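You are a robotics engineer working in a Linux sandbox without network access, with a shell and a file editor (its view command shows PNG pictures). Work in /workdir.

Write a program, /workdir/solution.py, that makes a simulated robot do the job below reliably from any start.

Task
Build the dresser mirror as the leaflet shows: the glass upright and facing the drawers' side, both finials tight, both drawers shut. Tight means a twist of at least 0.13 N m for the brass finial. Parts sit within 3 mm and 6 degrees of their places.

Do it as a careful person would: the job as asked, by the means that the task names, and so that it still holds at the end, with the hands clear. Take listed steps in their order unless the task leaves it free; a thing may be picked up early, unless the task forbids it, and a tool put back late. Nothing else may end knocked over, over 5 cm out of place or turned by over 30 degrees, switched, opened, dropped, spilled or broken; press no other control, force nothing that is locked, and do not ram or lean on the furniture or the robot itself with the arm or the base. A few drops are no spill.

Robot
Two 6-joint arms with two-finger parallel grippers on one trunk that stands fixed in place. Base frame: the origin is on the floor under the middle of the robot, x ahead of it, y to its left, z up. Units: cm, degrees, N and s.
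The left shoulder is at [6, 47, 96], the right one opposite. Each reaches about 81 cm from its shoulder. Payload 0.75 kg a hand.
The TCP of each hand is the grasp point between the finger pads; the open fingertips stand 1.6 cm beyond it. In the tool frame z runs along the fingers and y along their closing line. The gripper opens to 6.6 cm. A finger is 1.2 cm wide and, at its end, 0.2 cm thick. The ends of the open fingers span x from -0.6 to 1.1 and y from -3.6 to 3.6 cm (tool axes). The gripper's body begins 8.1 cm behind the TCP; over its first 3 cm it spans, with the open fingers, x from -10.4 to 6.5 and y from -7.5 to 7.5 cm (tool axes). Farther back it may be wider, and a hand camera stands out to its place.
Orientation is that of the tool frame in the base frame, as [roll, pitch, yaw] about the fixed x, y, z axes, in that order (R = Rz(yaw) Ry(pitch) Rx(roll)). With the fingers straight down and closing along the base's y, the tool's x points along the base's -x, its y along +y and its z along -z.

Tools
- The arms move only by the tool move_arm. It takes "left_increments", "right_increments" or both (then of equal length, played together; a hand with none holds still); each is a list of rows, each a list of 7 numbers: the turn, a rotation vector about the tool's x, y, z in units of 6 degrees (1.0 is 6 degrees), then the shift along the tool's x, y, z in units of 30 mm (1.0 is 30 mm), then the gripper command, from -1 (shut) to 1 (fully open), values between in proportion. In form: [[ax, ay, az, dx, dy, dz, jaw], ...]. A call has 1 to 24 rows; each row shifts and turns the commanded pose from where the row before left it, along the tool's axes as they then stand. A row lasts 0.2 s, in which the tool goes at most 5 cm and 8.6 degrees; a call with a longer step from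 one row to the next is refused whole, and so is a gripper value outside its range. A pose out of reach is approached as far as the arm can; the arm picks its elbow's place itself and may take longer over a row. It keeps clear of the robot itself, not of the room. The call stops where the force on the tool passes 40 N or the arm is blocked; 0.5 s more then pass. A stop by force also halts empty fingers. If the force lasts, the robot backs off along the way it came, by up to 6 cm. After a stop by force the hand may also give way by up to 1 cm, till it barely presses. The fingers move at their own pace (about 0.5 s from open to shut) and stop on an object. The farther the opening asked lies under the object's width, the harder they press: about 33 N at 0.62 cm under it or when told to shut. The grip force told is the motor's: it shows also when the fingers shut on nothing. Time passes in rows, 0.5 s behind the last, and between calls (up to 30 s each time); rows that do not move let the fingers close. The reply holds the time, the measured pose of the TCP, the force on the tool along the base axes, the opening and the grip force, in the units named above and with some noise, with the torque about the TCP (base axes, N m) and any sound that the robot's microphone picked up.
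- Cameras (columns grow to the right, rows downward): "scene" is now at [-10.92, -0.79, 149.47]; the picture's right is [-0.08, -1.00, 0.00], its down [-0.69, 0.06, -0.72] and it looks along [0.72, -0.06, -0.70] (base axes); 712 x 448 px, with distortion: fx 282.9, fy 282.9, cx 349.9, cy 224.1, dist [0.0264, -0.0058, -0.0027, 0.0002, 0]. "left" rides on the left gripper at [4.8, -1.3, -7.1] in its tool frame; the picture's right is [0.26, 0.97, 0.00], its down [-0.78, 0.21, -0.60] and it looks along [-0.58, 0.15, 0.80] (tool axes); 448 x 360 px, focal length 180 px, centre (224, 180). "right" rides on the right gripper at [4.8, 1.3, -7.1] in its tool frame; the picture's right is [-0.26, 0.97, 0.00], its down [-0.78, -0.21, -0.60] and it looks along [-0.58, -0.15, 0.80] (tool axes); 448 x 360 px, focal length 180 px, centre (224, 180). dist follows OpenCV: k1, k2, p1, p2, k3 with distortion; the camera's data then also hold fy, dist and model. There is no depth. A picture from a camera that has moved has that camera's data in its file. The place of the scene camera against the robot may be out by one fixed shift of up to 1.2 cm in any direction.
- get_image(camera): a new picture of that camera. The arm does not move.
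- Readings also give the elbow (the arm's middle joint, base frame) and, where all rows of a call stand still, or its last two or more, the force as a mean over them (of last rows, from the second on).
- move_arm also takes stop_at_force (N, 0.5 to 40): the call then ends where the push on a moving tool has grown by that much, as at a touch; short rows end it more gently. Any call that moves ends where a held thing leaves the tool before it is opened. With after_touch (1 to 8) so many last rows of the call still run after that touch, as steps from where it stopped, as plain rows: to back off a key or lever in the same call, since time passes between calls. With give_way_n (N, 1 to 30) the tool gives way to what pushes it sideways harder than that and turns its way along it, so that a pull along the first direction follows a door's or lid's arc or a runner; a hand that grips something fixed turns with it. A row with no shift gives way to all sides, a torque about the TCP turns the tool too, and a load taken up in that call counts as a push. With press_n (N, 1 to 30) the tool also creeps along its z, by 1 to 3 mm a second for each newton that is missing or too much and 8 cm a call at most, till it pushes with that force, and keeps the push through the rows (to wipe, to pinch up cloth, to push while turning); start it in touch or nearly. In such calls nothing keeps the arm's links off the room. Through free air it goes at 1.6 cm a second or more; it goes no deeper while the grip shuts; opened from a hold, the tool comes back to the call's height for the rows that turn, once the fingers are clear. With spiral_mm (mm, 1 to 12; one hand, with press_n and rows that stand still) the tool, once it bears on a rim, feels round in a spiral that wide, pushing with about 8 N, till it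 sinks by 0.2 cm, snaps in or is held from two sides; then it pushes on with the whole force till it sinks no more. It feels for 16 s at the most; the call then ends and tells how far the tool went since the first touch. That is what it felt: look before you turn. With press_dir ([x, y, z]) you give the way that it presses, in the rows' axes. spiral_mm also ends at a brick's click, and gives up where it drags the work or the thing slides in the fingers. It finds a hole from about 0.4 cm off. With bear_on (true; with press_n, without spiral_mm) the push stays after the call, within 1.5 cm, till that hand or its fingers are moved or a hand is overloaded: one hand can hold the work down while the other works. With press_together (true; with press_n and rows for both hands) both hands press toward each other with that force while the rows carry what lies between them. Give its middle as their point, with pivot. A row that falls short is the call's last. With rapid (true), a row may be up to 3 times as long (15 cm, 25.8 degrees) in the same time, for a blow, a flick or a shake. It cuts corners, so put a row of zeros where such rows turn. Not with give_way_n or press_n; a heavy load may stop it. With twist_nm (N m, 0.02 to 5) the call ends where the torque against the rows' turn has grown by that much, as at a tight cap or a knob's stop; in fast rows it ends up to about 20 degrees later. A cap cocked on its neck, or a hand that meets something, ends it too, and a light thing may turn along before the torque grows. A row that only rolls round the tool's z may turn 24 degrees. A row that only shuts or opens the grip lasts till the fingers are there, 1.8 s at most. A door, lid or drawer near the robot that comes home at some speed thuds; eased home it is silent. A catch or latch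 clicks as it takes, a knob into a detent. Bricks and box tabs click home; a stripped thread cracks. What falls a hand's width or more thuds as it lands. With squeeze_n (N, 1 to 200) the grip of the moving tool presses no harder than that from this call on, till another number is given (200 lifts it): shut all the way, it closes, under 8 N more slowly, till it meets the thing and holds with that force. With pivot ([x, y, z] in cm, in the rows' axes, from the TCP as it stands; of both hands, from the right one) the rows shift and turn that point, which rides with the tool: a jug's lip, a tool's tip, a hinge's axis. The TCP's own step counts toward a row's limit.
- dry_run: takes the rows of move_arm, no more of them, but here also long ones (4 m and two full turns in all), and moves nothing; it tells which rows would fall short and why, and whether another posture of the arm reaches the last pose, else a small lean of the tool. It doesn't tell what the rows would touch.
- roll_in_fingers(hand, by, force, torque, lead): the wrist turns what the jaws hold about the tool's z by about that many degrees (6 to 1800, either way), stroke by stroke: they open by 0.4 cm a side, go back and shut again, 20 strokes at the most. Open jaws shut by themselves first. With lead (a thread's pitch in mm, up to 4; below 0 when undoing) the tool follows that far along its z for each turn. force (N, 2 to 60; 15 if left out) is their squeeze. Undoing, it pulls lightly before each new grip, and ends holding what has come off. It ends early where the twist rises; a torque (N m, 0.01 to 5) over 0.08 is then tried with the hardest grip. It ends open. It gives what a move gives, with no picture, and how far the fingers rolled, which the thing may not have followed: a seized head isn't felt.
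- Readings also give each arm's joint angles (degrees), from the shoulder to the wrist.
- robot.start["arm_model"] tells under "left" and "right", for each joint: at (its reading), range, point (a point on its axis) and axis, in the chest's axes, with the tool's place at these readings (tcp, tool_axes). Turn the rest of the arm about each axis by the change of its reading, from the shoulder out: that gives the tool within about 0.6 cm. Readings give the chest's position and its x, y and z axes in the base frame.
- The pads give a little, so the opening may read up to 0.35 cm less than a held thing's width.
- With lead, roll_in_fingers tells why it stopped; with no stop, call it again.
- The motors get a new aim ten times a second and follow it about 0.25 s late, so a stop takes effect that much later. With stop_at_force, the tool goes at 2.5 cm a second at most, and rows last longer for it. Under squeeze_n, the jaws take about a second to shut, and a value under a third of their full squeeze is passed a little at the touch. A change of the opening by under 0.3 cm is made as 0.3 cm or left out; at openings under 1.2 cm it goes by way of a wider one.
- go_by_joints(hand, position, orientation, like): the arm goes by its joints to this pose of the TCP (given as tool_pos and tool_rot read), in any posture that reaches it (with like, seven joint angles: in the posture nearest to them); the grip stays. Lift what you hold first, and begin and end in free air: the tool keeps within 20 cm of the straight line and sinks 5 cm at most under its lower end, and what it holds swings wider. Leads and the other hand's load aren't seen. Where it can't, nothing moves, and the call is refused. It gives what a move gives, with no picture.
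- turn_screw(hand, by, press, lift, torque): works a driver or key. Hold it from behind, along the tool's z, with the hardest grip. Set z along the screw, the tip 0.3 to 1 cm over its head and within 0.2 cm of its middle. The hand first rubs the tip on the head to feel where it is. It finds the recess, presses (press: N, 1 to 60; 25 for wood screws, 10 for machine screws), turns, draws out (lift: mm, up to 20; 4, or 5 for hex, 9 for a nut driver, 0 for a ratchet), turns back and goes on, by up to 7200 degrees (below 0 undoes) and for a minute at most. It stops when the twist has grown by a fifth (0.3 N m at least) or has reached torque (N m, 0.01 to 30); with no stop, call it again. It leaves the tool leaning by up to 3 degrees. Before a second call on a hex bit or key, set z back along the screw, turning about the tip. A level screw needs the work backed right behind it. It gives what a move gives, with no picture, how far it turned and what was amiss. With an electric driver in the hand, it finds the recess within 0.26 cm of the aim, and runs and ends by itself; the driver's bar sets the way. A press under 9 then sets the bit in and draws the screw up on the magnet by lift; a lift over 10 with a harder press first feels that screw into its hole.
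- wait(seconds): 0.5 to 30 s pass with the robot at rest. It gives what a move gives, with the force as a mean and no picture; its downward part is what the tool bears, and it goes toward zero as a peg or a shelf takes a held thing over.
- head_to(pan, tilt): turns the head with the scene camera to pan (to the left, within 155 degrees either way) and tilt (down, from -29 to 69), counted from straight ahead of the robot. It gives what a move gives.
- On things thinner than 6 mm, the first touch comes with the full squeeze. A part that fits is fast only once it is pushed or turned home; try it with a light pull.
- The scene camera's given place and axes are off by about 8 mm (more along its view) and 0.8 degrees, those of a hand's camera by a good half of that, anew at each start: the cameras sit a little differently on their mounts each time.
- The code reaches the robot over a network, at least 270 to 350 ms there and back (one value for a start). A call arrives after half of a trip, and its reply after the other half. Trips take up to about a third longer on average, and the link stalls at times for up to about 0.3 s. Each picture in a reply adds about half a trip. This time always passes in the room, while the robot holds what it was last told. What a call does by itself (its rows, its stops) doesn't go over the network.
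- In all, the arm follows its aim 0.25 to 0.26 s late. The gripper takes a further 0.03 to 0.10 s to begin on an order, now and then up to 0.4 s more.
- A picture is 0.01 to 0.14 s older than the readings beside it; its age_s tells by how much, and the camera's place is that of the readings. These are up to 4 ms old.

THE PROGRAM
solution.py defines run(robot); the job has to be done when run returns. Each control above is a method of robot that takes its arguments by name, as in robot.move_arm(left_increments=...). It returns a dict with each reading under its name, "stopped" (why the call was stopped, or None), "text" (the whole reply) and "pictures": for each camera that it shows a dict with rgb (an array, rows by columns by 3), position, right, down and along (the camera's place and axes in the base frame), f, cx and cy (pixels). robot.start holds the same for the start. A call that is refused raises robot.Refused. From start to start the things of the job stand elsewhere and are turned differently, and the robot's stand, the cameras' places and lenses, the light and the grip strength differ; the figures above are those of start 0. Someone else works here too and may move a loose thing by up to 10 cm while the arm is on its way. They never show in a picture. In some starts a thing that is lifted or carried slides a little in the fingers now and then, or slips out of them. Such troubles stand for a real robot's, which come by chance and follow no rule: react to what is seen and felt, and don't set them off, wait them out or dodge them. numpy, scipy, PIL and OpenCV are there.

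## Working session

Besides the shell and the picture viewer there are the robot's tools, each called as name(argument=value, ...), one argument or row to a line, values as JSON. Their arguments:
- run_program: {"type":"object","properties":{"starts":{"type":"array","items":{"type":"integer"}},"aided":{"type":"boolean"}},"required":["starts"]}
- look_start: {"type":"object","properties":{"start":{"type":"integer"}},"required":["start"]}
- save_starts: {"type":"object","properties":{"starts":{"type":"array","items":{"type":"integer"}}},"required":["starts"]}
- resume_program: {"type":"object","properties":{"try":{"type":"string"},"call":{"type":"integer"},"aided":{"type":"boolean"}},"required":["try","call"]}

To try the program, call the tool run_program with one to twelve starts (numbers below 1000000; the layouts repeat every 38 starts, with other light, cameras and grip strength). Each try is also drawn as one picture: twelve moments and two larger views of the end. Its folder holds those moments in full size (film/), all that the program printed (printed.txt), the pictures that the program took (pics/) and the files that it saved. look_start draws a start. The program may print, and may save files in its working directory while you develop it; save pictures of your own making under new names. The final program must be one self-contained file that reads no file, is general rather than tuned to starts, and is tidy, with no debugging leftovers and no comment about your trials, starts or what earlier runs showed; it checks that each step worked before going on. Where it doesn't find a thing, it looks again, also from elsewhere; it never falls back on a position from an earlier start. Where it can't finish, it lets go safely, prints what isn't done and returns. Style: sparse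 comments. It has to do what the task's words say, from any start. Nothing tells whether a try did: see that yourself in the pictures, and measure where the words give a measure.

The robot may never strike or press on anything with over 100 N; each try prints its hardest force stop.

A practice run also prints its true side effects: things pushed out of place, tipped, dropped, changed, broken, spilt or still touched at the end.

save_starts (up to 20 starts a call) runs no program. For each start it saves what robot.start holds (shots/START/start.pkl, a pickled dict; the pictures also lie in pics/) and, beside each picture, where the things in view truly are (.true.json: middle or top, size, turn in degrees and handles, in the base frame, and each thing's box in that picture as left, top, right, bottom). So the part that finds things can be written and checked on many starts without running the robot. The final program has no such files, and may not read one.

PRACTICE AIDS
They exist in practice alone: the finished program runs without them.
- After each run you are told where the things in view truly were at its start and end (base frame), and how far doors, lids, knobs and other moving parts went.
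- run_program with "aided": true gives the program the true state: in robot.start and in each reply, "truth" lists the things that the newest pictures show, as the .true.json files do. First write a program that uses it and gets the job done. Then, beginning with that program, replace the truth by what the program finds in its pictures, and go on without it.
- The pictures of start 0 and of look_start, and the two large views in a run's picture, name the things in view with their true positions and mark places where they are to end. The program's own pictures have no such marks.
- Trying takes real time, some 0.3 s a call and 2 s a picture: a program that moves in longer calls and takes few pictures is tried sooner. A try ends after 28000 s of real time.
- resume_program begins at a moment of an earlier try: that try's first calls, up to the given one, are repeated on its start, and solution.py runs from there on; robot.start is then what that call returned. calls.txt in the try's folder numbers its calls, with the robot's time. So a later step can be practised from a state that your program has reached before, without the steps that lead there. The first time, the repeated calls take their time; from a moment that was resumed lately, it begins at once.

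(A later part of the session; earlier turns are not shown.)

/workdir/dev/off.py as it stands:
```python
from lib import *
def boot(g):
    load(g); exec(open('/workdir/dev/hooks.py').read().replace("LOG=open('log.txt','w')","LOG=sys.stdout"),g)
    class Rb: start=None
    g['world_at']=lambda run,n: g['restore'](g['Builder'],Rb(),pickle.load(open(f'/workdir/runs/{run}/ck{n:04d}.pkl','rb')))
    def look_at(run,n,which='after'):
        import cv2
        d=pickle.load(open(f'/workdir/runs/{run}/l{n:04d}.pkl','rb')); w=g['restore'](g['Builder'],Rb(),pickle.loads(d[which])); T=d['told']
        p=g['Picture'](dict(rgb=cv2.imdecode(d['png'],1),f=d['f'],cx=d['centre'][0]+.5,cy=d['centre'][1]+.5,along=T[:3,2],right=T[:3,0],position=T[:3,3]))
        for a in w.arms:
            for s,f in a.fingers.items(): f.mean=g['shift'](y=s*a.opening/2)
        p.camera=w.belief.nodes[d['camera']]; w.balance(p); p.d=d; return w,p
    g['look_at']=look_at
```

```bash
cd /workdir/dev/src; cat j_find.py; cat ../hooks.py; cat ../t6.py ../t3.py
```

```text
# ---------------------------------------------------------------- finding things

def resting(kind, *turns):
    """The shape turned about x or y by so many degrees, set down on z = 0 with its middle over the origin."""
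    shape, poses = SHAPES[kind], []
    for steps in turns:
        T = np.eye(4)
        for axis, degrees in zip((X, Y, X), steps):
            T = turn(axis, degrees * DEG) @ T
        middle = apply(T, (shape.low + shape.high) / 2)
        poses.append(shift(-middle[0], -middle[1], -apply(T, shape.corners)[:, 2].min()) @ T)
    return np.array(poses)


RESTS = {"plinth": np.eye(4)[None],
         "upright": resting("upright", (0, -90), (0, 90), (90, 0), (-90, 0)),
         "mirror": resting("mirror", (0, 0), (-90, 0), (90, 0)),
         "rail": resting("rail", (0, 0), (103, 0)),
         "drawer": resting("drawer", (0, 0), (182.5, 0), (0, 90, -2), (0, -90, -2), (-90, 0)),
         "finial": resting("finial", (0, -90), (0, 0))}
FIXTURES = {"mirror": [shift(*BLOCKS)],
            "upright": [shift(-15.85, y, 1.9) @ turn(Y, -90 * DEG) for y in (-5, -11)]}
RIMMED_BOARD = Shape(box(-37, 37, -16, 16, -1, 0, BOARD) + box(-45, 45, -20, 23, -1.1, -1, TABLE), 50)


class Skin:
    """Points spread over what can be seen of a shape, with their normals and hues, and its edges from many sides."""

    def __init__(self, shape, count=260):
        rng, hits, edges, shots = np.random.default_rng(0), [], [], 60
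        self.centre, radius = (shape.low + shape.high) / 2, norm(shape.high - shape.low) / 2
        blank = Picture(dict(rgb=np.zeros((128, 128, 3)), f=240, cx=64, cy=64, along=Z, right=X, position=0 * Z))
        turns = Rotation.random(shots, random_state=0).as_matrix()
        for R in turns:
            rays = np.column_stack([rng.uniform(-0.01, 0.01, (150, 2)), np.ones(150)]) @ R.T
            eye = self.centre - 100 * radius * R[:, 2]
            depth, material, normal, _ = cast([(shape, np.eye(4))], eye, rays)
            hits.append(np.column_stack([eye + depth[:, None] * rays, normal, HUE[material]])[material != NOTHING])
            outline = Outline(blank, pose(R, self.centre - 4 * radius * R[:, 2]), [(shape, np.eye(4))], 0)
            i = np.linspace(0, len(outline.points) - 1, 70).astype(int)
            length = np.sqrt(outline.clearness[i]) * len(outline.points) * radius / 40 / len(i)
            edges.append(np.column_stack([outline.points[i], outline.tangents[i], length]))
        hits = rng.permutation(np.vstack(hits))
        self.area = 16 * radius ** 2 * len(hits) / (150 * shots) / count
        self.points, self.normals, self.hues = hits[:count, :3], hits[:count, 3:6], hits[:count, 6].astype(int)
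        self.sides, self.edges = -turns[:, :, 2], np.array(edges)


SKINS = {kind: Skin(RIMMED_BOARD, 900) if kind == "board" else Skin(shape) for kind, shape in SHAPES.items()}
SKINS["leaflet"] = Skin(LEAFLET_SHAPE, 1200)


class Leftover:
    """The colours and edges in a picture that the known things do not account for."""

    def __init__(self, world, picture):
        self.picture, self.camera = picture, picture.camera.pose()
        uv = np.mgrid[1:picture.height + 1:3, 1:picture.width + 1:3][::-1]
        rays = picture.rays(self.camera, uv.reshape(2, -1).T)
        depth, material = cast(world.placed()[1], self.camera[:3, 3], rays)[:2]
        y = apply(inv(world.board.pose()), self.camera[:3, 3] + depth[:, None] * rays)[:, 1]

        def enlarged(values):
            return np.kron(values.reshape(uv.shape[1:]), np.ones((3, 3), np.uint8))[:picture.height, :picture.width]

        def spread(mask, width):
            return cv2.dilate(enlarged(mask), np.ones((width, width))) > 0

        self.depth = enlarged(depth)
        self.gain = picture.hues - 0.5
        self.gain[ANY] = 0
        outside = world.board.known & (np.isin(material, (NOTHING, ROBOT)) | (y < -19.5))
        for hue in (RED, BUFF, YELLOW):
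            self.gain[hue][spread(outside | (HUE[material] == hue), 4) & (self.gain[hue] > 0)] = 0
        self.bare_table = ~spread(outside | (material != TABLE) | (y > 30), 9)
        bare = self.bare_table | ~spread(material != BOARD, 9)
        self.edges = (np.array([cv2.dilate(m, np.ones((2, 2))) for m in picture.edge_maps]) - 0.4) * bare

    def score(self, skin, poses):
        """Pixels of the right hue or on an edge, less those that are not, which a shape would cover at each pose."""
        local, f = inv(self.camera) @ poses, self.picture.f

        def sight(points):
            depth = np.maximum(points[..., 2], 1)
            uv = points[..., :2] / depth[..., None] * f + self.picture.centre
            pixels = self.picture.pixels(uv)
            seen = self.picture.contains(uv, 0) & (depth > 1) & (np.linalg.norm(points, axis=2) < self.depth[pixels] + 1)
            return pixels, seen * f / depth

        points, normals = apply(local, skin.points), skin.normals @ np.swapaxes(local[:, :3, :3], 1, 2)
        pixels, scale = sight(points)
        size = np.maximum(-np.einsum("nki,nki->nk", points, normals), 0) * scale ** 3 / f
        colour = 2 * skin.area * (size * self.gain[(skin.hues, *pixels)]).sum(1)
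        edges = skin.edges[((inv(local)[:, :3, 3] - skin.centre) @ skin.sides.T).argmax(1)]
        points = apply(local, edges[..., :3])
        across = np.cross(points, edges[..., 3:6] @ np.swapaxes(local[:, :3, :3], 1, 2))
        direction = np.round(np.arctan2(across[..., 1], across[..., 0]) / math.pi * DIRECTIONS).astype(int) % DIRECTIONS
        pixels, scale = sight(points)
        return colour + EDGE_WEIGHT * (edges[..., 6] * scale * self.edges[(direction, *pixels)]).sum(1)


EDGE_WEIGHT = 3


def climb(score, states, widths, rng, keep):
    """Hill climbing from the best of the states, not all in one place; returns them from the best down, with scores."""
    states = states[np.argsort(-score(states))[:20 * keep]]
    crowding = np.tril(np.linalg.norm(states[:, None, :2] - states[:, :2], axis=2) < 6).sum(1)
    states = states[crowding <= keep / 2][:keep]
    for scale in (1, 0.7, 0.5, 0.3, 0.2, 0.1):
        trials = states[:, None] + scale * np.asarray(widths) * rng.normal(size=(len(states), 14, len(widths)))
        trials[:, 0] = states
        scores = score(trials.reshape(-1, len(widths))).reshape(len(states), -1)
        states = trials[np.arange(len(states)), scores.argmax(1)]
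    order = np.argsort(-scores.max(1))
    return states[order], scores.max(1)[order]


def ground_poses(states):
    """Poses on a level from x, y, z and heading."""
    return shifts(states[..., :3]) @ spins(2, states[..., 3])


def find_board(world, picture):
    leftover, board = Leftover(world, picture), world.board
    states = world.rng.uniform((30, -40, BOARD_HEIGHT, -115 * DEG), (75, 40, BOARD_HEIGHT, -65 * DEG), (1500, 4))
    best = climb(lambda s: leftover.score(SKINS["board"], ground_poses(s)), states, (2, 3, 0, 0.06), world.rng, 12)[0][0]
    board.reset(None, ground_poses(best), spread6((1.2, 1.2, 0.3), (0.1, 0.1, 1.5)))
    board.known = True
    world.balance(picture)
    fit = world.fit(picture, [board])
    board.known = board in fit.support and fit.support[board].share > 0.6
    if not board.known:
        fit.undo()
    return board.known


def find_leaflet(world, picture):
    """The pose in the board's frame where the leaflet covers most white and least table, or None."""
    leftover, B = Leftover(world, picture), world.board.pose()
    bright = soft_step(((picture.smooth / world.white[picture.camera]).min(2) - 1.1) / 0.1)
    leftover.gain[GREY] = bright * picture.hues[GREY] * (leftover.depth < 1000) - picture.hues[BUFF] - 0.1
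    states = world.rng.uniform((-55, 17, -BOARD_THICKNESS, -0.7), (55, 40, -BOARD_THICKNESS, 0.7), (2000, 4))
    states, scores = climb(lambda s: leftover.score(SKINS["leaflet"], B @ ground_poses(s)), states, (3, 3, 0, 0.1), world.rng, 24)
    say('leaflet', states[0], scores[0])
    return ground_poses(states[0]) if scores[0] > 500 else None


def level(world, part, points):
    """Height in the board's frame of what bears the part at these places of that frame."""
    on_board = (np.abs(points[..., :2]) < (37, 16)).all(-1)
    height = np.where(on_board, 0, -BOARD_THICKNESS)
    if part.kind == "upright":
        height = np.where((np.abs(points[..., :2] - (-24, -8)) < 5.5).all(-1), 0.8, height)
    if world.plinth.known:
        local = apply(inv(world.plinth.pose()) @ world.board.pose(), points[..., :3] * (1, 1, 0))
        height = np.where((np.abs(local[..., :2]) < (11.2, 5.2)).all(-1), PLINTH_TOP, height)
    return height


def grounded(world, part, states, rest):
    """Poses in the board's frame at these places and headings; from beside the board a part may lean on its edge."""
    places = np.column_stack([states[:, :2], level(world, part, states)])
    poses = ground_poses(np.column_stack([places, states[:, 3]])) @ rest
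    beyond = np.abs(places[:, :2]) - (37, 16)
    outward = np.eye(3)[beyond.argmax(1)] * np.sign(places)
    reach = np.einsum("nki,ni->nk", apply(poses, part.corners) - places[:, None], outward).max(1)
    leans = (0 < beyond.max(1)) & (beyond.max(1) < reach - 0.3) & (part.kind != "finial")
    hinges = shifts(places + outward * reach[:, None]) @ spins(2, np.arctan2(outward[:, 1], outward[:, 0]))
    return hinges @ spins(1, leans * BOARD_THICKNESS / np.maximum(reach + beyond.max(1), 1)) @ inv(hinges) @ poses


def likely_places(world, part, leftovers, rest, near):
    """A few distinct poses, in the board's frame, where the part at that rest covers what is left over."""
    skin, B, rng = SKINS[part.kind], world.board.pose(), world.rng
    hue = YELLOW if part.kind == "finial" else RED
    seeds = []
    for leftover in leftovers:
        clues = [(leftover.gain[hue] > 0.2, skin.points[skin.hues == hue], 1200)]
        if part.kind == "drawer":
            # Its pale wood has the table's colour.
            clues.append((leftover.bare_table & (leftover.edges.max(0) > 0.35), skin.edges[..., :3].reshape(-1, 3), 2400))
        for mask, marks, count in clues:
            if mask.any():
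                C, yaw = inv(B) @ leftover.camera, rng.uniform(-math.pi, math.pi, count)
                rays = leftover.picture.rays(C, rng.choice(np.argwhere(mask)[:, ::-1], count))
                mark = (spins(2, yaw)[:, :3, :3] @ apply(rest, rng.choice(marks, count))[..., None])[..., 0]
                mark[::8, 2] += PLINTH_TOP
                spots = C[:3, 3] + rays * ((mark[:, 2] - C[2, 3]) / np.minimum(rays[:, 2], -0.01))[:, None] - mark
                seeds.append(np.column_stack([spots, yaw]))
    states = np.vstack(seeds or [np.zeros((0, 4))])
    ok = (np.abs(states[:, :2] - (0, 2)) < (62, 22)).all(1)
    if near is not None:
        ok &= np.linalg.norm(states[:, :2] - apply(inv(B), near)[:2], axis=1) < 18
    if not ok.any():
        return []

    def score(s):
        poses = B @ grounded(world, part, s, rest)
        return sum(leftover.score(skin, poses) for leftover in leftovers)

    size, distinct = norm(part.shape.high - part.shape.low), []
    states, scores = climb(score, states[ok], (0.3 + size / 25, 0.3 + size / 25, 0, 0.1 + 1.5 / size), rng, 70)
    for state in states[scores > max(0.25 * scores[0], 8)]:
        if all(norm(state[:2] - s[:2]) > 1 + size / 10 or abs(math.sin(state[3] - s[3])) > 0.4 for s in distinct):
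            distinct.append(state)
    either_way = [s + (0, 0, 0, a) for s in distinct[:3] for a in (0, math.pi)[:1 + (part.kind != "rail")]]
    return grounded(world, part, np.array(either_way), rest) if distinct else []


def try_place(world, part, T, doubt, pictures):
    """Puts the part at T on the board and fits it to the pictures; returns their support for it."""
    middle = apply(T, part.centre)
    part.reset(world.board, T, doubt, inv(T) @ shift(*middle))
    part.known, supports = True, []
    for picture in pictures:
        supports += world.fit(picture, [part]).support.values()
    shares, amounts, merits = np.reshape(supports, (-1, 3)).T
    return Support(shares @ amounts / max(amounts.sum(), 1), amounts.sum(), merits.sum())


FLAT, ASKEW = spread6((0.4, 0.4, 0.03), (0.2, 0.2, 4)), spread6((0.5, 0.5, 0.5), (7, 7, 5))


def find(world, part, pictures, near=None, share=0.68):
    """Searches pictures that were all taken from where the cameras are now."""
    part.known, saved, trials = False, world.belief.save(), []
    leftovers = [Leftover(world, picture) for picture in pictures]

    def consider(poses, doubt, enough=0.8):
        for T in poses:
            support = try_place(world, part, T, doubt, pictures)
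            colour = sum(leftover.score(SKINS[part.kind], part.pose()[None])[0] for leftover in leftovers)
            world.belief.restore(saved)
            part.known = False
            trials.append((support.merit * (colour > 8 and support.amount > 15), support.share, T, doubt))
        trials.sort(key=lambda t: -t[0])
        return bool(trials) and trials[0][0] > 0 and trials[0][1] > enough

    seat = [] if part.seat is None else [inv(world.board.pose()) @ world.plinth.pose() @ part.seat]
    if not consider(FIXTURES.get(part.kind, []) + seat, FLAT, 0.68):
        for i, rest in enumerate(RESTS[part.kind]):
            good = consider(likely_places(world, part, leftovers, rest, near), FLAT)
            if good and i == 0 and not part.seen:
                break
        else:
            consider([t[2] for t in trials[:3]], ASKEW)
    world.trials = trials
    if trials and trials[0][0] > 0 and trials[0][1] > share:
        try_place(world, part, *trials[0][2:], pictures)
        part.seen, part.examined, part.doubted = True, near is not None, False
        if seat and trials[0][2] is seat[0]:
            part.attach(world.plinth)
            part.fitted = True
    return part.known


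# ---- dev only
import pickle, time, traceback, os
np.set_printoptions(precision=2,suppress=True,linewidth=200)
LOG=open('log.txt','w'); DEV=dict(calls=0,pics=0,truth=None,t0=time.process_time())
def say(*a): print(f"[{DEV['calls']}]",*a,file=LOG,flush=True)
def deg6(d): return np.round(d/[1,1,1,DEG,DEG,DEG],2)
def truth_items(tr):
    out=[]; by=[t for t in tr if 'board' in t['name']]; byaw=by[0]['yaw']*DEG
    for t in tr:
        n=t['name'].split()[-1]; c=np.array(t['centre'],float); B=pose(rot(Z*t['yaw']*DEG),[c[0],c[1],74.9])
        if n in('plinth','rail','mirror','board'): out.append((n,B))
        if n=='drawer' and t['tilt']==0: out.append((n,B@shift(0,-3.25,0)))
        if n=='upright': out.append((n,pose(frame(rot(Z*byaw)@-X,Z),c)@shift(z=-8.45)))
    return out
_call=World.call
def call(self,name,**a):
    r=_call(self,name,**a); DEV['calls']+=1; DEV['reply']=r
    if 'truth' in r and name=='get_image': DEV['truth']=r['truth']
    opts={k:v for k,v in a.items() if 'increments' not in k}
    if name!='get_image':
        t=' '.join(l for l in r['text'].split('\n') if not l.startswith(('left_','right_','chest','head pan','clock','hardest','stops so')) and 'joints allow' not in l)
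        if t.strip() or name=='roll_in_fingers': say(name,opts if name=='roll_in_fingers' else '','|',t[:600],[k for k in r if not k.startswith(('left','right','chest'))] if name=='roll_in_fingers' else '')
    return r
World.call=call
def overlay(w,pic,tag=''):
    im=cv2.resize((255*(pic.rgb[...,::-1]/255.)**.7).astype(np.uint8),None,fx=2,fy=2,interpolation=cv2.INTER_CUBIC)
    frames,items=w.placed(); C=pic.camera.pose()
    for k,f in enumerate(frames):
        if isinstance(f,Part):
            o=Outline(pic,C,items,k)
            if len(o.points):
                for u,v in pic.project(C,apply(f.pose(),o.points))[::2]: im[max(int(2*v+.5),0):int(2*v+2.5),max(int(2*u+.5),0):int(2*u+2.5)]=(0,255,0)
    cv2.putText(im,f"{DEV['calls']} {tag}",(5,20),0,.7,(0,255,255),2)
    cv2.imwrite(f"o{DEV['calls']:04d}.jpg",im,[1,85])
def versus_truth(w,parts):
    out=''
    if DEV['truth']:
        for p in parts:
            cs=[t for t in DEV['truth'] if t['name'].split()[-1]==p.kind]
            if cs and p.known:
                m=p.middle(); t=min(cs,key=lambda t:norm(m-t['centre'])); out+=f" {p.kind[:3]} err{np.round(m-t['centre'],1)} t{t['tilt']}"
    return out
_absorb=World.absorb
def absorb(self,pic):
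    before=pickle.dumps(state_of(self)); r=_absorb(self,pic)
    if self.robot and hasattr(self.robot,'move_arm'):
        pickle.dump(dict(before=before,after=pickle.dumps(state_of(self)),png=cv2.imencode('.png',pic.rgb)[1],f=pic.f,centre=pic.centre,told=pic.told,camera=self.belief.nodes.index(pic.camera),truth=DEV['truth'],
            support={self.belief.nodes.index(k):tuple(v) for k,v in r.items()}),open(f"l{DEV['calls']:04d}.pkl",'wb'))
    else: return r
    who=[a.name for a in self.arms if a.camera is pic.camera] or ['head']
    say('look',who[0],' '.join(f"{p.kind[:3]}:{s.share:.2f}/{s.amount:.0f}" for p,s in r.items() if s.amount),versus_truth(self,[a.held for a in self.arms if a.held]+[self.plinth]))
    overlay(self,pic,who[0]); return r
World.absorb=absorb
_find=find
def find(w,part,pictures,near=None,share=0.68):
    t=time.process_time(); r=_find(w,part,pictures,near,share)
    say('find',part.kind,r,[(round(t[0]),round(float(t[1]),2)) for t in w.trials[:3]],part.middle(),versus_truth(w,[part]),'%.1fs'%(time.process_time()-t)); return r
def checkpoint(w,name):
    pickle.dump(state_of(w),open(f"ck{DEV['calls']:04d}.pkl",'wb')); say('CHECKPOINT',name,DEV.get('reply',{}).get('clock'))
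def state_of(w):
    return dict(P=w.belief.P,means=[n.mean for n in w.belief.nodes],parents=[w.belief.nodes.index(n.parent) if getattr(n,'parent',None) else None for n in w.belief.nodes],
      parts=[{k:v for k,v in vars(p).items() if k not in('belief','parent','mean','slot','shape','boxes','corners')} for p in [w.board]+w.parts],
      arms=[dict(aim=a.aim,lead=a.lead,trim=a.trim,jaw=a.jaw,adrift=a.adrift,opening=a.opening,read=a.joints.read,held=w.parts.index(a.held) if a.held else None,grasp=tuple(a.grasp) if a.grasp else None) for a in w.arms],
      head_told=w.head_told,leaflet=w.leaflet,white={w.belief.nodes.index(k):v for k,v in w.white.items()},calls=DEV['calls'])
def restore(cls,robot,state):
    class Dummy: start=None
    keep=Arm.take_reading; Arm.take_reading=lambda s,r:None; w=cls(robot); Arm.take_reading=keep
    w.belief.P=state['P']
    for n,m,p in zip(w.belief.nodes,state['means'],state['parents']):
        n.mean=m
        if isinstance(n,Frame): n.parent=None if p is None else w.belief.nodes[p]
    for p,d in zip([w.board]+w.parts,state['parts']): vars(p).update({k:v for k,v in d.items() if k!='failures' or v.shape==p.failures.shape})
    for a,d in zip(w.arms,state['arms']):
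        a.aim,a.lead,a.trim,a.jaw,a.opening,a.joints.read=d['aim'],d['lead'],d['trim'],d['jaw'],d['opening'],d['read']
        a.adrift=True; a.held=None if d['held'] is None else w.parts[d['held']]; a.grasp=Grasp(*d['grasp']) if d['grasp'] else None
    w.leaflet=state.get('leaflet'); w.head_told=state['head_told']; w.white={w.belief.nodes[k]:v for k,v in state['white'].items()}; DEV['calls']=state['calls']
    return w
_follow=Arm.follow
def follow(self,path,keep_lead=False):
    r=_follow(self,path,keep_lead); G=forward(self.side,np.asarray(path)[-1])
    say('  mv',self.name[0],len(path),'at',np.round(self.pose()[:3,3],1),'miss',deg6(gap(G,self.pose())),'F',DEV['reply'][self.name+'_contact_force'],'w',self.opening); return r
Arm.follow=follow
_set_jaw=Arm.set_jaw
def set_jaw(self,o,**k):
    r=_set_jaw(self,o,**k); say('  jaw',self.name[0],round(float(o),2),'->',self.opening,DEV['reply'][self.name+'_finger_force'],self.pose()[:3,3]); return r
Arm.set_jaw=set_jaw
_anchor=Arm.anchor
def anchor(self):
    T=self.pose(); n=DEV['calls']; _anchor(self); d=deg6(gap(T,self.pose()))
    if n==DEV['calls']: say('  ANCHOR REFUSED')
    elif np.abs(d[:3]).max()>.15 or np.abs(d[3:]).max()>.5: say('  anchor moved',d)
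Arm.anchor=anchor
def guarded(robot,job):
    w=restore(Builder,robot,STATE) if 'STATE' in globals() else Builder(robot)
    if 'STATE' in globals():
        for a in w.arms:
            for s,f in a.fingers.items(): f.mean=shift(y=s*a.opening/2)
    try: job(w)
    except Exception:
        say(traceback.format_exc()); print(traceback.format_exc()[-200:])
    checkpoint(w,'end'); say('cpu',time.process_time()-DEV['t0'])
import sys,re; sys.path.insert(0,'/tmp')
from t3 import *
import t3
out=[]
t3.say=lambda *a: out.append(' '.join(map(str,a[1:]))) if a[0] in('plan','noplan') else None
class Done(Exception): pass
class Fake(Builder):
    def take(s,arm,part,g,stand_off=5): s.now=part
    def lift(s,*a): return True
    def sits_well(s,*a): return True
    def look(s,*a): pass
    def lay_down(s,arm,T): s.now.mean=inv(s.board.pose())@T
    def slide(s,arm,g,poses): s.plinth.mean=inv(s.board.pose())@poses[-1]; out.append('SLIDE '+arm.name[0])
    def go_to_pose(s,*a): raise Done
    def tool_at(s,*a): return None
for s in map(int,sys.argv[1:]):
    w=ideal(s); w.__class__=Fake; t0=time.time(); del out[:]
    try: w.place_plinth()
    except Trouble as e: print(s,'PLINTH',e,out); continue
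    for kind in ("upright", "mirror", "rail", "finial", "drawer"):
        for n in range(5):
            left=[p for p in w.of_kind(kind) if p.known and not p.fitted]
            if not left: break
            part=min(left,key=lambda p:(p.attempts,p.middle()[0])); part.attempts+=1
            try: w.present(part)
            except Trouble as e: out.append('FAIL')
            except Done:
                part.parent=w.plinth; part.mean=part.seat; part.fitted=True
                if kind=='finial': out[-1]+=' lean%.0f'%(angle_between(part.seat[:3,2],Z)/DEG)
    print(s,sum(p.known for p in w.parts),'OK' if all(p.fitted for p in w.parts[1:] if p.known) else 'BAD',' | '.join(re.sub(r'spot.*','>',o).replace('cost ','').replace('take ','t').replace(' direct','').replace('upright','up').replace('left','L').replace('right ','R ') for o in out),'%.0fs'%(time.time()-t0),flush=True)
import sys; sys.path.insert(0,'/workdir/dev')
from lib import *
t0=time.time(); load(globals()); print('import',time.time()-t0, {k:len(g.tool) for k,g in GRASPS.items()})
exec(open('/workdir/dev/hooks.py').read().replace("LOG=open('log.txt','w')","LOG=sys.stdout"))
class Rb:
    def __init__(s,st): s.start=st
def ideal(s):
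    st=pickle.load(open(f'/workdir/shots/{s}/start.pkl','rb')); w=Handler(Rb(st)); tr=alltruth(s); items=truth_items(tr)
    B=[T for n,T in items if n=='board'][0]; w.board.reset(None,B,np.zeros(6)); w.board.known=True
    for t in tr:
        if 'finial' in t['name']: items.append(('finial',pose(rot(Z*t['yaw']*DEG),[*t['centre'][:2],74.9])@RESTS['finial'][0]))
    for t in tr:
        if 'drawer' in t['name'] and t['tilt']:
            c=apply(inv(B),t['centre']); items.append(('drawer',B@grounded(w,w.parts[5],np.array([[*c[:2],0,t['yaw']*DEG-heading(B[:3,0])]]),RESTS['drawer'][0])[0]))
    if s==25: items.append(('finial',pose(rot(Z*(-92+180)*DEG),[68.5,-10.4,74.0])@RESTS['finial'][0]))
    for n,T in items:
        ps=[p for p in w.of_kind(n) if not p.known]
        if ps: ps[0].reset(w.board,inv(B)@T,np.zeros(6)); ps[0].known=ps[0].seen=ps[0].examined=True
    p=Picture(st['pictures']['scene']); p.camera=w.head; w.head.mean=p.told; w.balance(p); w.leaflet=find_leaflet(w,p)
    for a in w.arms: a.joints.read=REST
    return w
if __name__=='__main__':
  for s in map(int,sys.argv[1:]):
    w=ideal(s); t0=time.time(); g=work_spot(w)
    try:
        way,hit,st=plan_slide(w,g); print(s,'from',deg6(np.r_[plinth_state(w),0,0])[[0,1,3]],'goal',deg6(np.r_[g,0,0])[[0,1,3]],'awk %.1f'%awkwardness(w,g),len(way),[p.kind for p in hit],[(a.name,int(g),GRASPS['plinth'].cost[g]*20,len(p)) for a,g,p in st],'%.1fs'%(time.time()-t0))
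    except Trouble as e: print(s,e)
```

```bash
cd /workdir/runs; ls | tr '\n' ' '; echo; grep -h TROUBLE */log.txt | sed 's/^\[[0-9]*\] //' | cut -c1-90 | sort | uniq -c | sort -rn | head -40; cat /tmp/u1.py | head -30
```

```text
002_start1 004_start33 005_start23 006_start2 006_start23 006_start5 006_start6 007_start2 007_start5 007_start6 008_start1 008_start11 008_start2 008_start4 008_start6 008_start8 009_start0 009_start1 009_start13 009_start26 010_start2 010_start5 011_start0 011_start1 011_start13 011_start26 012_start1 013_start1 014_start0 014_start1 014_start13 014_start26 015_start1 015_start26 016_start1 016_start26 017_start1 018_start13 018_start2 018_start20 018_start26 018_start31 018_start7 019_start7 020_start2 021_start2 022_start0 022_start1 022_start13 022_start2 022_start20 022_start26 022_start3 022_start31 022_start4 022_start7 023_start13 024_start13 025_start13 026_start13 027_start13 028_start13 029_start13 030_start0 030_start15 030_start17 030_start21 030_start25 030_start26 030_start31 030_start35 030_start4 030_start5 
     79 TROUBLE no hand can push the drawer home
     19 TROUBLE no grasp brings the drawer to its place
     19 TROUBLE Traceback (most recent call last):
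     15 TROUBLE the finial is out of reach from above
     12 TROUBLE the drawer is not in sight
     12 TROUBLE no grasp brings the finial to its place
      9 TROUBLE the finial does not screw down
      8 TROUBLE the finial is not where it was
      7 TROUBLE the fingers missed the plinth
      5 TROUBLE the left arm has no room
      4 TROUBLE the upright does not go into its place
      4 TROUBLE the right arm was stopped in row 4 (right hand): the force on the tool passed its 
      4 TROUBLE the drawer is not where it was
      3 TROUBLE the right arm was stopped in row 6 (right hand): the held thing left the tool
      3 TROUBLE the rail does not go into its place
      3 TROUBLE the mirror does not go into its place
      3 TROUBLE the fingers missed the finial
      2 TROUBLE the right arm was stopped in row 5 (right hand): the held thing left the tool
      2 TROUBLE the rail is not in sight
      2 TROUBLE the plinth is not where it was
      2 TROUBLE the left arm has no place to look from
      2 TROUBLE no grasp brings the rail to its place
      1 TROUBLE the upright is not where it was
      1 TROUBLE the upright has shifted in the fingers
      1 TROUBLE the right arm was stopped: stopped in row 6 (right hand): the held thing left the 
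      1 TROUBLE the right arm was stopped: stopped in row 3 (right hand): the force on the tool pa
      1 TROUBLE the right arm was stopped in row 9 (right hand): the held thing left the tool
      1 TROUBLE the right arm was stopped in row 7 (right hand): the force on the tool passed its 
      1 TROUBLE the right arm lacks reach or room
      1 TROUBLE the right arm has no place to look from
      1 TROUBLE the right arm cannot reach that far
      1 TROUBLE the mirror does not go all the way down
      1 TROUBLE the left arm was stopped: stopped in row 4 (left hand): the force on the tool pass
      1 TROUBLE the left arm was stopped in row 6 (left hand): the held thing left the tool
      1 TROUBLE the left arm was stopped in row 5 (left hand): the held thing left the tool
      1 TROUBLE the left arm lacks reach or room
      1 TROUBLE the drawer sticks
import sys,re,glob; sys.path.insert(0,'/workdir/dev')
from off import *
boot(globals())
G=GRASPS['upright']
for f in sorted(glob.glob('/workdir/runs/0[23]*/log.txt')):
    cur=None
    for l in open(f):
        m=re.search(r'plan (\w+) (\w+) (\d+) cost (\S+) take (\S+) (\w+)',l)
        if m or 'TROUBLE' in l or 'released' in l:
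            if cur and cur[-1]: print(*cur)
            cur=None
        if m and m[1]=='upright' and m[6]=='direct':
            g=int(m[3]); p=apply(G.tool[g],G.pinch[g]); cur=[f.split('/')[-2],m[2],g,'z',round(p[2],1),'dir',np.round(G.tool[g][:3,2],1),m[4],[]]
        if cur and ' misfit' in l: cur[-1].append(l.split('misfit')[1].strip().replace(' ',''))
```

```bash
cd /workdir/dev; (OMP_NUM_THREADS=1 timeout 3000 python3 /tmp/t6.py $(seq 0 37) > /tmp/t6_all.txt 2>&1 &); cd /workdir/runs; grep -H "slipped\|shifted in\|not where\|come up" 02[4-9]*/log.txt 030*/log.txt | cut -c1-140
```

```text
028_start13/log.txt:[442] TROUBLE the plinth is not where it was
030_start15/log.txt:[145] TROUBLE the upright has shifted in the fingers
030_start25/log.txt:[350] TROUBLE the finial is not where it was
030_start25/log.txt:[355] TROUBLE the finial is not where it was
030_start25/log.txt:[491] TROUBLE the finial is not where it was
030_start25/log.txt:[522] TROUBLE the finial is not where it was
030_start25/log.txt:[767] TROUBLE the finial is not where it was
030_start31/log.txt:[53] TROUBLE the drawer is not where it was
030_start35/log.txt:[21] TROUBLE the drawer is not where it was
```

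```bash
cd /workdir/runs; grep -H -B8 "held thing left" */log.txt | grep -v "^--" | grep -E "TROUBLE|plan |screw|jaw" | cut -c1-170 | head -50; OMP_NUM_THREADS=1 python3 /tmp/u1.py
```

```text
011_start13/log.txt-[24]   jaw r 0.0 -> 1.65 23.7 F [ 5.1  4.9 14.5]
014_start13/log.txt-[26]   jaw r 0.0 -> 0.32 24.2 F [3.8 4.1 9.1]
014_start13/log.txt:[29] TROUBLE the right arm was stopped: stopped in row 6 (right hand): the held thing left the tool; the commanded pose is now the measured one
016_start1/log.txt-[261]   jaw r 0.0 -> 2.26 28.1 F [-0.5 -0.8  6.5] [ 34.64 -26.27  77.07]
016_start1/log.txt:[265] TROUBLE the right arm was stopped in row 6 (right hand): the held thing left the tool
016_start1/log.txt:[342] TROUBLE the right arm was stopped in row 9 (right hand): the held thing left the tool
016_start26/log.txt-[478]   jaw r 0.0 -> 1.08 33.2 F [-9.9 -1.5  3. ] [ 62.47 -45.52  77.43]
016_start26/log.txt:[480] TROUBLE the right arm was stopped in row 6 (right hand): the held thing left the tool
018_start13/log.txt-[110]   jaw l 0.0 -> 1.93 23.8 [47.19 22.05 77.49]
018_start13/log.txt:[112] TROUBLE the left arm was stopped in row 5 (left hand): the held thing left the tool
022_start20/log.txt-[136]   jaw l 0.0 -> 1.92 32.8 [46.79 43.03 77.52]
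022_start20/log.txt:[138] TROUBLE the left arm was stopped in row 6 (left hand): the held thing left the tool
022_start20/log.txt-[244]   jaw r 0.0 -> 1.09 33.2 [55.06 -9.67 78.1 ]
022_start20/log.txt:[246] TROUBLE the right arm was stopped in row 6 (right hand): the held thing left the tool
030_start15/log.txt-[512]   jaw r 0.0 -> 1.34 32.6 [ 50.65 -18.69  88.46]
030_start15/log.txt:[515] TROUBLE the right arm was stopped in row 5 (right hand): the held thing left the tool
030_start15/log.txt-[812] TROUBLE the right arm lacks reach or room
030_start26/log.txt-[63]   jaw r 0.0 -> 2.27 33.0 [43.31 -4.63 77.  ]
030_start26/log.txt:[65] TROUBLE the right arm was stopped in row 5 (right hand): the held thing left the tool
022_start0 right 92 z 7.0 dir [-1.   0.  -0.3] 1.4 ['[[-0.04,0.07,1.27]]', '[[-0.06,0.06,0.05]]']
022_start0 left 140 z 10.0 dir [-0.7  0.  -0.7] 1.3 ['[[0.06,0.01,1.11]]', '[[0.07,0.01,0.12]]']
022_start1 right 92 z 7.0 dir [-1.   0.  -0.3] 1.4 ['[[-0.05,-0.01,1.15]]', '[[-0.1,-0.02,0.1]]']
022_start1 left 140 z 10.0 dir [-0.7  0.  -0.7] 1.2 ['[[0.02,-0.0,1.02]]', '[[0.07,0.05,0.09]]']
022_start13 right 92 z 7.0 dir [-1.   0.  -0.3] 1.4 ['[[-0.07,-0.0,1.34]]', '[[-0.09,-0.0,0.07]]']
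022_start13 left 140 z 10.0 dir [-0.7  0.  -0.7] 2.2 ['[[-0.32,0.11,2.08]]', '[[0.07,0.02,1.25]]', '[[0.05,0.08,0.08]]']
022_start2 right 92 z 7.0 dir [-1.   0.  -0.3] 1.4 ['[[-0.08,0.06,1.22]]', '[[-0.1,0.01,0.16]]']
022_start2 left 140 z 10.0 dir [-0.7  0.  -0.7] 1.1 ['[[-0.22,-0.12,2.04]]', '[[0.08,0.03,1.24]]', '[[0.1,0.03,0.13]]']
022_start20 right 92 z 7.0 dir [-1.   0.  -0.3] 1.4 ['[[-0.08,0.04,1.35]]', '[[-0.1,0.06,0.4]]', '[[-0.09,0.07,0.41]]', '[[-0.06,0.05,0.19]]']
022_start20 left 140 z 10.0 dir [-0.7  0.  -0.7] 1.1 ['[[0.01,0.01,1.08]]', '[[0.05,0.05,0.04]]']
022_start3 right 92 z 7.0 dir [-1.   0.  -0.3] 1.4 ['[[-0.06,0.13,1.54]]', '[[-0.09,0.01,0.07]]']
022_start3 left 140 z 10.0 dir [-0.7  0.  -0.7] 1.2 ['[[0.13,0.01,1.51]]', '[[0.15,0.02,0.14]]']
022_start31 right 92 z 7.0 dir [-1.   0.  -0.3] 1.4 ['[[-0.06,0.06,1.27]]', '[[-0.07,0.01,0.1]]']
022_start31 left 140 z 10.0 dir [-0.7  0.  -0.7] 1.1 ['[[0.08,-0.01,0.99]]', '[[0.09,0.01,0.12]]']
022_start4 right 92 z 7.0 dir [-1.   0.  -0.3] 1.4 ['[[-0.03,0.01,1.12]]', '[[-0.09,0.05,0.08]]']
022_start4 left 140 z 10.0 dir [-0.7  0.  -0.7] 1.1 ['[[0.04,0.02,1.04]]', '[[0.06,0.02,0.12]]']
022_start7 right 92 z 7.0 dir [-1.   0.  -0.3] 1.4 ['[[-0.13,0.04,1.32]]', '[[-0.12,-0.0,0.94]]', '[[-0.13,0.01,0.62]]', '[[-0.22,0.03,0.18]]']
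022_start7 left 140 z 10.0 dir [-0.7  0.  -0.7] 1.1 ['[[0.01,-0.04,1.28]]', '[[0.02,-0.02,0.18]]']
030_start0 right 92 z 7.0 dir [-1.   0.  -0.3] 1.4 ['[[-0.01,0.1,1.39]]', '[[-0.03,0.03,0.15]]']
030_start0 left 140 z 10.0 dir [-0.7  0.  -0.7] 1.4 ['[[-0.04,0.08,1.94]]', '[[0.08,0.06,1.05]]', '[[0.09,0.09,0.06]]']
030_start15 right 90 z 7.0 dir [-0.9  0.  -0.5] 1.5 ['[[-0.03,-0.0,1.09]]', '[[-0.04,0.02,0.1]]']
030_start15 left 140 z 10.0 dir [-0.7  0.  -0.7] 2.8 ['[[-0.35,0.08,2.01]]', '[[-0.29,-0.01,2.0]]', '[[-0.13,0.25,2.04]]', '[[0.13,0.25,2.03]]', '[[0.1,-0.23,2.05]]', '[[0.1,-0.05,1.94]]']
030_start15 right 261 z 6.0 dir [ 0.  -1.  -0.3] 1.6 ['[[0.1,0.63,1.27]]', '[[0.15,0.93,0.08]]']
030_start17 right 92 z 7.0 dir [-1.   0.  -0.3] 1.4 ['[[-0.07,0.01,1.17]]', '[[-0.09,0.04,0.24]]']
030_start17 left 140 z 10.0 dir [-0.7  0.  -0.7] 1.2 ['[[-0.51,-0.1,2.09]]', '[[0.02,0.04,1.4]]', '[[0.08,0.06,0.08]]']
030_start21 right 92 z 7.0 dir [-1.   0.  -0.3] 1.4 ['[[-0.03,-0.04,1.16]]', '[[-0.06,0.03,0.09]]']
030_start21 left 140 z 10.0 dir [-0.7  0.  -0.7] 1.4 ['[[0.1,0.05,1.84]]', '[[0.09,0.04,1.58]]', '[[0.08,0.04,0.07]]']
030_start25 right 92 z 7.0 dir [-1.   0.  -0.3] 1.4 ['[[-0.11,0.01,1.32]]', '[[-0.15,0.02,0.17]]']
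030_start25 left 140 z 10.0 dir [-0.7  0.  -0.7] 1.9 ['[[0.01,-0.03,1.06]]', '[[0.04,-0.0,0.09]]']
030_start26 right 92 z 7.0 dir [-1.   0.  -0.3] 1.4 ['[[-0.06,0.0,1.29]]', '[[-0.15,0.06,0.17]]']
030_start26 left 140 z 10.0 dir [-0.7  0.  -0.7] 1.2 ['[[0.07,0.02,0.83]]', '[[0.08,0.01,0.14]]']
030_start31 right 92 z 7.0 dir [-1.   0.  -0.3] 1.4 ['[[-0.07,0.01,1.09]]', '[[-0.07,0.03,0.1]]']
030_start31 left 140 z 10.0 dir [-0.7  0.  -0.7] 1.1 ['[[0.02,0.03,1.17]]', '[[0.09,0.09,0.08]]']
030_start35 right 92 z 7.0 dir [-1.   0.  -0.3] 1.4 ['[[-0.05,0.03,1.01]]', '[[-0.06,0.06,0.06]]']
030_start35 left 140 z 10.0 dir [-0.7  0.  -0.7] 2.1 ['[[0.1,0.04,0.93]]', '[[0.02,0.04,0.11]]']
030_start4 right 92 z 7.0 dir [-1.   0.  -0.3] 1.4 ['[[-0.03,0.01,1.17]]', '[[-0.06,0.04,0.12]]']
030_start4 left 140 z 10.0 dir [-0.7  0.  -0.7] 1.1 ['[[0.02,0.0,0.99]]', '[[0.05,0.0,0.08]]']
030_start5 right 92 z 7.0 dir [-1.   0.  -0.3] 1.4 ['[[-0.07,0.02,1.48]]', '[[-0.08,0.01,0.24]]']
030_start5 left 140 z 10.0 dir [-0.7  0.  -0.7] 1.3 ['[[0.02,0.02,0.97]]', '[[0.06,0.05,0.06]]']
```

```bash
cd /workdir/dev; ./lg 030_start15 508 560 'mv ' 190 | head -50; echo ----; ./lg 022_start20 134 160 'mv ' 190 | head -30; echo ---; ./lg 018_start13 108 135 'mv ' 190 | head -30
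```

```text
[508] look right boa:0.99/195 pli:0.97/163 mir:0.97/174 upr:0.86/58 dra:0.95/146 fin:0.90/90  pli err[-0.4  0.   0.4] t0
[510] look right boa:1.00/190 pli:0.96/153 mir:0.97/166 upr:0.89/56 dra:0.95/157 fin:0.96/98  pli err[-0.4  0.   0.4] t0
[510]   near [-0.01  0.05 -0.  ]
[511]   reached [-0.01  0.03 -0.  ]
[512]   jaw r 0.0 -> 1.34 32.6 [ 50.65 -18.69  88.46]
[514]   lag 2.0 [0.08 0.02 0.68]
[515] move_arm  | stopped in row 5 (right hand): the held thing left the tool; the commanded pose is now the measured one 
[515] TROUBLE the right arm was stopped in row 5 (right hand): the held thing left the tool
[516]   jaw r 3.68 -> 3.7 0.0 [ 50.57 -18.58  91.11]
[520] look head boa:0.95/417 pli:0.85/147 upr:0.93/63 upr:0.98/59 rai:0.94/134 dra:0.91/100 dra:0.93/93 fin:0.89/54 fin:0.85/39  pli err[-0.4  0.   0.4] t0
[521] look right boa:0.99/232 pli:0.99/125 upr:0.83/59 rai:0.95/183 dra:0.95/163 fin:0.93/72  pli err[-0.4  0.   0.4] t0
[521] find mirror True [(206, 0.97), (205, 0.97), (204, 0.93)] [ 51.56 -15.62  82.06]  mir err[-0.4 -0.1  0.1] t0 5.4s
[521] CHECKPOINT step None
[521] plan mirror right 324 cost 0.6 take 0.6 direct
[523] look right boa:0.99/193 pli:0.90/166 mir:0.96/164 upr:0.80/53 dra:0.94/154 fin:0.90/87  pli err[-0.4 -0.   0.4] t0
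[525] look right boa:0.70/178 pli:0.99/152 mir:0.97/121 upr:0.78/56 dra:0.97/157 fin:0.94/99  pli err[-0.4 -0.   0.4] t0
[525]   near [-0.05 -0.05  0.03]
[526]   reached [ 0.05 -0.02 -0.01]
[527]   jaw r 0.0 -> 1.34 32.8 [ 50.27 -19.11  88.51]
[529]   lag 2.0 [0.1  0.08 0.68]
[530]   lag 3.0 [0.08 0.03 0.63]
[531]   lag 4.0 [-0.01  0.07  0.66]
[532] look right boa:0.99/162 pli:0.94/90 mir:0.91/133 upr:0.84/68 upr:1.00/4 dra:0.96/63 fin:0.91/92  mir err[-0.5 -0.2  0.1] t0 pli err[-0.4 -0.   0.4] t0
[532]   sits [-0.08 -0.02 -0.03] Support(share=np.float64(0.9073795180722891), amount=np.float64(132.8), merit=np.float32(126.9637))
[534] look right boa:0.99/170 pli:1.00/42 mir:0.86/119 upr:0.98/116 dra:0.93/134 dra:0.96/197 fin:0.94/71  mir err[-0.4 -0.   0.1] t1 pli err[-0.4 -0.   0.4] t0
[534]   sits [-0.07 -0.02 -0.03] Support(share=np.float64(0.8615771812080538), amount=np.float64(119.19999999999997), merit=np.float32(104.25072))
[535]   gaze off blind 68
[536] look left boa:0.98/237 pli:0.97/147 mir:0.92/420 upr:0.65/24 upr:0.96/116 dra:1.00/9  mir err[-0.4  0.1  0.1] t0 pli err[-0.4  0.   0.3] t0
[538] look right upr:0.10/6 boa:0.99/160 pli:0.97/38 mir:0.87/120 upr:0.98/119 dra:0.95/150 dra:0.97/202 fin:0.91/72  mir err[-0.4  0.1  0. ] t0 pli err[-0.4  0.   0.3] t0
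[539] look left boa:0.97/236 pli:1.00/201 mir:0.91/429 upr:0.80/69 upr:0.94/102 dra:1.00/9  mir err[-0.4  0.1  0. ] t0 pli err[-0.4  0.   0.3] t0
[541] look right boa:1.00/225 pli:1.00/60 mir:0.84/77 upr:0.80/39 upr:1.00/46 dra:0.92/180 dra:0.98/209 fin:0.92/81  mir err[-0.4  0.   0. ] t0 pli err[-0.4  0.   0.3] t0
[542] look left boa:0.99/248 pli:0.97/200 mir:0.93/403 upr:0.84/137 upr:0.95/98 dra:1.00/10  mir err[-0.4  0.   0. ] t0 pli err[-0.4  0.1  0.3] t0
[542]   lined [[0.02, 0.11, -0.14], [0.02, 0.04, -0.05]]
[543]   lined [[0.03, 0.02, -0.62], [0.03, -0.03, -0.54]]
[544]   lined [[-0.01, 0.01, -0.31], [-0.01, 0.0, -0.28]]
[545]   lined [[0.03, 0.04, -0.15], [0.03, 0.02, -0.12]]
[545] CHECKPOINT lined 1274.7
[546]   felt [[-0.07, 0.02, 7.98], [-0.07, 0.01, 7.79]]
[547] look left boa:1.00/233 pli:0.99/203 mir:0.89/400 upr:0.74/130 upr:0.94/89 dra:1.00/8  mir err[-0.3  0.1 -0.1] t1 pli err[-0.4  0.   0.3] t0
[548] look right boa:0.99/273 pli:0.98/61 mir:0.84/83 upr:0.97/47 upr:1.00/38 dra:0.96/171 dra:0.98/212 fin:0.93/83  mir err[-0.3  0.1 -0.1] t1 pli err[-0.4  0.   0.3] t0
[548]   misfit [[0.14, 0.18, 7.47], [0.14, 0.05, 7.95]]
[551]   gaze off blind 90
[552] look left boa:0.97/394 pli:0.88/175 mir:0.92/372 upr:0.76/163 upr:0.89/85 dra:0.95/151 dra:0.86/14 fin:0.78/40  mir err[-0.4  0.1 -0. ] t1 pli err[-0.5  0.   0.3] t0
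[554] look right boa:1.00/202 pli:1.00/54 mir:0.95/83 upr:0.90/46 upr:1.00/47 dra:0.95/192 dra:0.98/217 fin:0.95/80  mir err[-0.4  0.2 -0.1] t1 pli err[-0.4  0.1  0.3] t0
[555] look left boa:0.95/410 pli:0.89/180 mir:0.87/419 upr:0.76/149 upr:0.89/77 dra:0.95/149 dra:0.78/14 fin:0.82/38  mir err[-0.4  0.1 -0. ] t1 pli err[-0.5  0.1  0.3] t0
[555]   lined [[0.02, -0.14, -0.09], [0.02, 0.09, -0.18]]
[556]   lined [[0.06, -0.02, -0.08], [0.06, 0.01, 0.02]]
[556] CHECKPOINT lined 1303.8
[557]   felt [[-0.09, 0.1, 7.91], [-0.09, 0.03, 7.66]]
[558] look left boa:0.96/400 pli:0.88/181 mir:0.90/433 upr:0.81/140 upr:0.92/83 dra:0.95/146 dra:0.78/14 fin:0.82/41  mir err[-0.4  0.   0. ] t2 pli err[-0.5  0.   0.3] t0
----
[134] look left boa:0.94/181 upr:0.99/182  pli err[ 0.3 -0.1  0.2] t0
[134]   near [ 0.03 -0.02 -0.01]
[135]   reached [-0.02 -0.01 -0.09]
[136]   jaw l 0.0 -> 1.92 32.8 [46.79 43.03 77.52]
[138] move_arm  | stopped in row 6 (left hand): the held thing left the tool; the commanded pose is now the measured one 
[138] TROUBLE the left arm was stopped in row 6 (left hand): the held thing left the tool
[139]   jaw l 4.4 -> 4.37 0.1 [46.72 43.02 81.3 ]
[143] look head boa:0.90/415 pli:0.84/202 mir:0.92/168 upr:0.97/57 rai:0.97/113 dra:0.86/135 dra:0.90/97 fin:0.89/45 fin:0.82/59  pli err[ 0.3 -0.1  0.2] t0
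[144] look left boa:0.90/336 dra:0.83/111 dra:0.94/155  pli err[ 0.3 -0.1  0.2] t0
[144] find upright True [(148, 0.95), (0, 0.04)] [46.74 40.76 76.89]  upr err[ 0.5 -0.1  0.1] t90 0.3s
[144] CHECKPOINT step None
[144] plan upright left 140 cost 1.1 take 1.1 direct
[146] look left boa:0.95/198 upr:1.00/189  pli err[ 0.3 -0.1  0.2] t0
[148] look left boa:0.95/180 upr:0.98/181  pli err[ 0.3 -0.1  0.2] t0
[148]   near [ 0.01 -0.05 -0.04]
[149]   reached [ 0.    0.02 -0.04]
[150]   jaw l 0.0 -> 1.92 33.2 [46.69 43.33 77.48]
[153] look left boa:0.98/154 upr:0.95/153 dra:0.79/13  upr err[ 0.5 -0.1  0.1] t90 pli err[ 0.3 -0.1  0.2] t0
[153]   sits [ 0.04  0.   -0.03] Support(share=np.float64(0.9451338994121489), amount=np.float64(153.1), merit=np.float32(174.58075))
[156] look left boa:0.99/118 mir:0.92/227 upr:0.92/153 rai:0.99/132 fin:0.87/89 fin:0.93/48  upr err[ 0.3 -0.2  0.2] t0 pli err[ 0.3 -0.1  0.2] t0
[156]   sits [ 0.05 -0.01 -0.04] Support(share=np.float64(0.9181937172774871), amount=np.float64(152.79999999999998), merit=np.float32(152.07806))
[157]   gaze off blind 71
[158] look right boa:0.94/340 pli:0.80/425 mir:0.87/201 upr:0.98/79 upr:0.99/151 rai:0.97/127 dra:0.87/98 dra:0.82/38  upr err[ 0.4 -0.1  0.1] t0 pli err[ 0.3 -0.1  0.2] t0
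[160] look left boa:0.99/134 pli:1.00/29 mir:0.90/210 upr:0.86/147 rai:0.99/178 fin:0.96/94 fin:1.00/16  upr err[ 0.2 -0.2  0.2] t8 pli err[ 0.3 -0.1  0.2] t0
---
[108] look left boa:0.94/171 pli:1.00/46 upr:0.99/178 dra:0.87/60  pli err[-0.7 -0.7  0.2] t0
[108]   near [-0.    0.    0.04]
[109]   reached [ 0.04 -0.01 -0.04]
[110]   jaw l 0.0 -> 1.93 23.8 [47.19 22.05 77.49]
[112] move_arm  | stopped in row 5 (left hand): the held thing left the tool; the commanded pose is now the measured one 
[112] TROUBLE the left arm was stopped in row 5 (left hand): the held thing left the tool
[113]   jaw l 4.4 -> 4.44 0.1 [47.2  22.06 81.25]
[117] look head boa:0.90/564 pli:0.92/255 mir:0.93/223 upr:1.00/68 rai:0.99/143 dra:0.80/138 dra:0.84/92 fin:0.93/53 fin:0.83/70  pli err[-0.5 -0.1  0.2] t0
[118] look left boa:0.90/352 dra:0.85/78  pli err[-0.5 -0.1  0.2] t0
[118] find upright True [(204, 0.97), (0, 0.06)] [47.05 19.69 76.85]  upr err[-0.5  0.1  0.1] t90 0.4s
[118] CHECKPOINT step None
[118] plan upright left 140 cost 2.3 take 1.0 direct
[120] look left boa:0.96/188 pli:1.00/50 upr:0.96/182 dra:0.81/83  pli err[-0.7 -0.6  0.2] t0
[122] look left boa:0.96/172 pli:1.00/41 upr:0.90/180 dra:0.86/56  pli err[-0.7 -0.6  0.2] t0
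[122]   near [-0.07  0.03  0.05]
[123]   reached [-0.04 -0.01 -0.01]
[124]   jaw l 0.0 -> 1.93 23.5 [47.17 22.21 77.44]
[127] look left boa:0.95/121 pli:0.98/66 upr:0.97/148 dra:0.63/92  upr err[-0.3  0.1  0.1] t90 pli err[-0.6 -0.5  0.2] t0
[127]   sits [ 0.03 -0.01 -0.03] Support(share=np.float64(0.9663299663299664), amount=np.float64(148.49999999999997), merit=np.float32(177.80688))
[130] look left boa:0.99/148 mir:0.93/357 upr:0.93/155 rai:0.99/230 fin:0.82/43 fin:0.92/64  upr err[-0.6 -0.   0.2] t0 pli err[-0.6 -0.5  0.2] t0
[130]   sits [ 0.04 -0.02 -0.03] Support(share=np.float64(0.9283408650742416), amount=np.float64(154.89999999999998), merit=np.float32(145.26668))
[132] look right boa:0.91/78 pli:0.76/235 upr:0.88/109 upr:0.92/146 dra:0.83/139  upr err[-0.5  0.4  0.1] t0 pli err[-0.3  0.1  0.2] t0
[134] look left boa:1.00/101 pli:1.00/17 mir:0.91/255 upr:0.95/123 rai:0.98/150 fin:0.83/32 fin:0.85/64  upr err[-0.4  0.   0.1] t2 pli err[-0.4  0.   0.2] t0
[135] look right boa:0.90/78 pli:0.73/216 upr:0.87/89 upr:0.83/170 dra:0.73/137  upr err[-0.4  0.   0.1] t2 pli err[-0.4 -0.   0.2] t0
[135]   lined [[0.13, 0.04, -0.07]]
```

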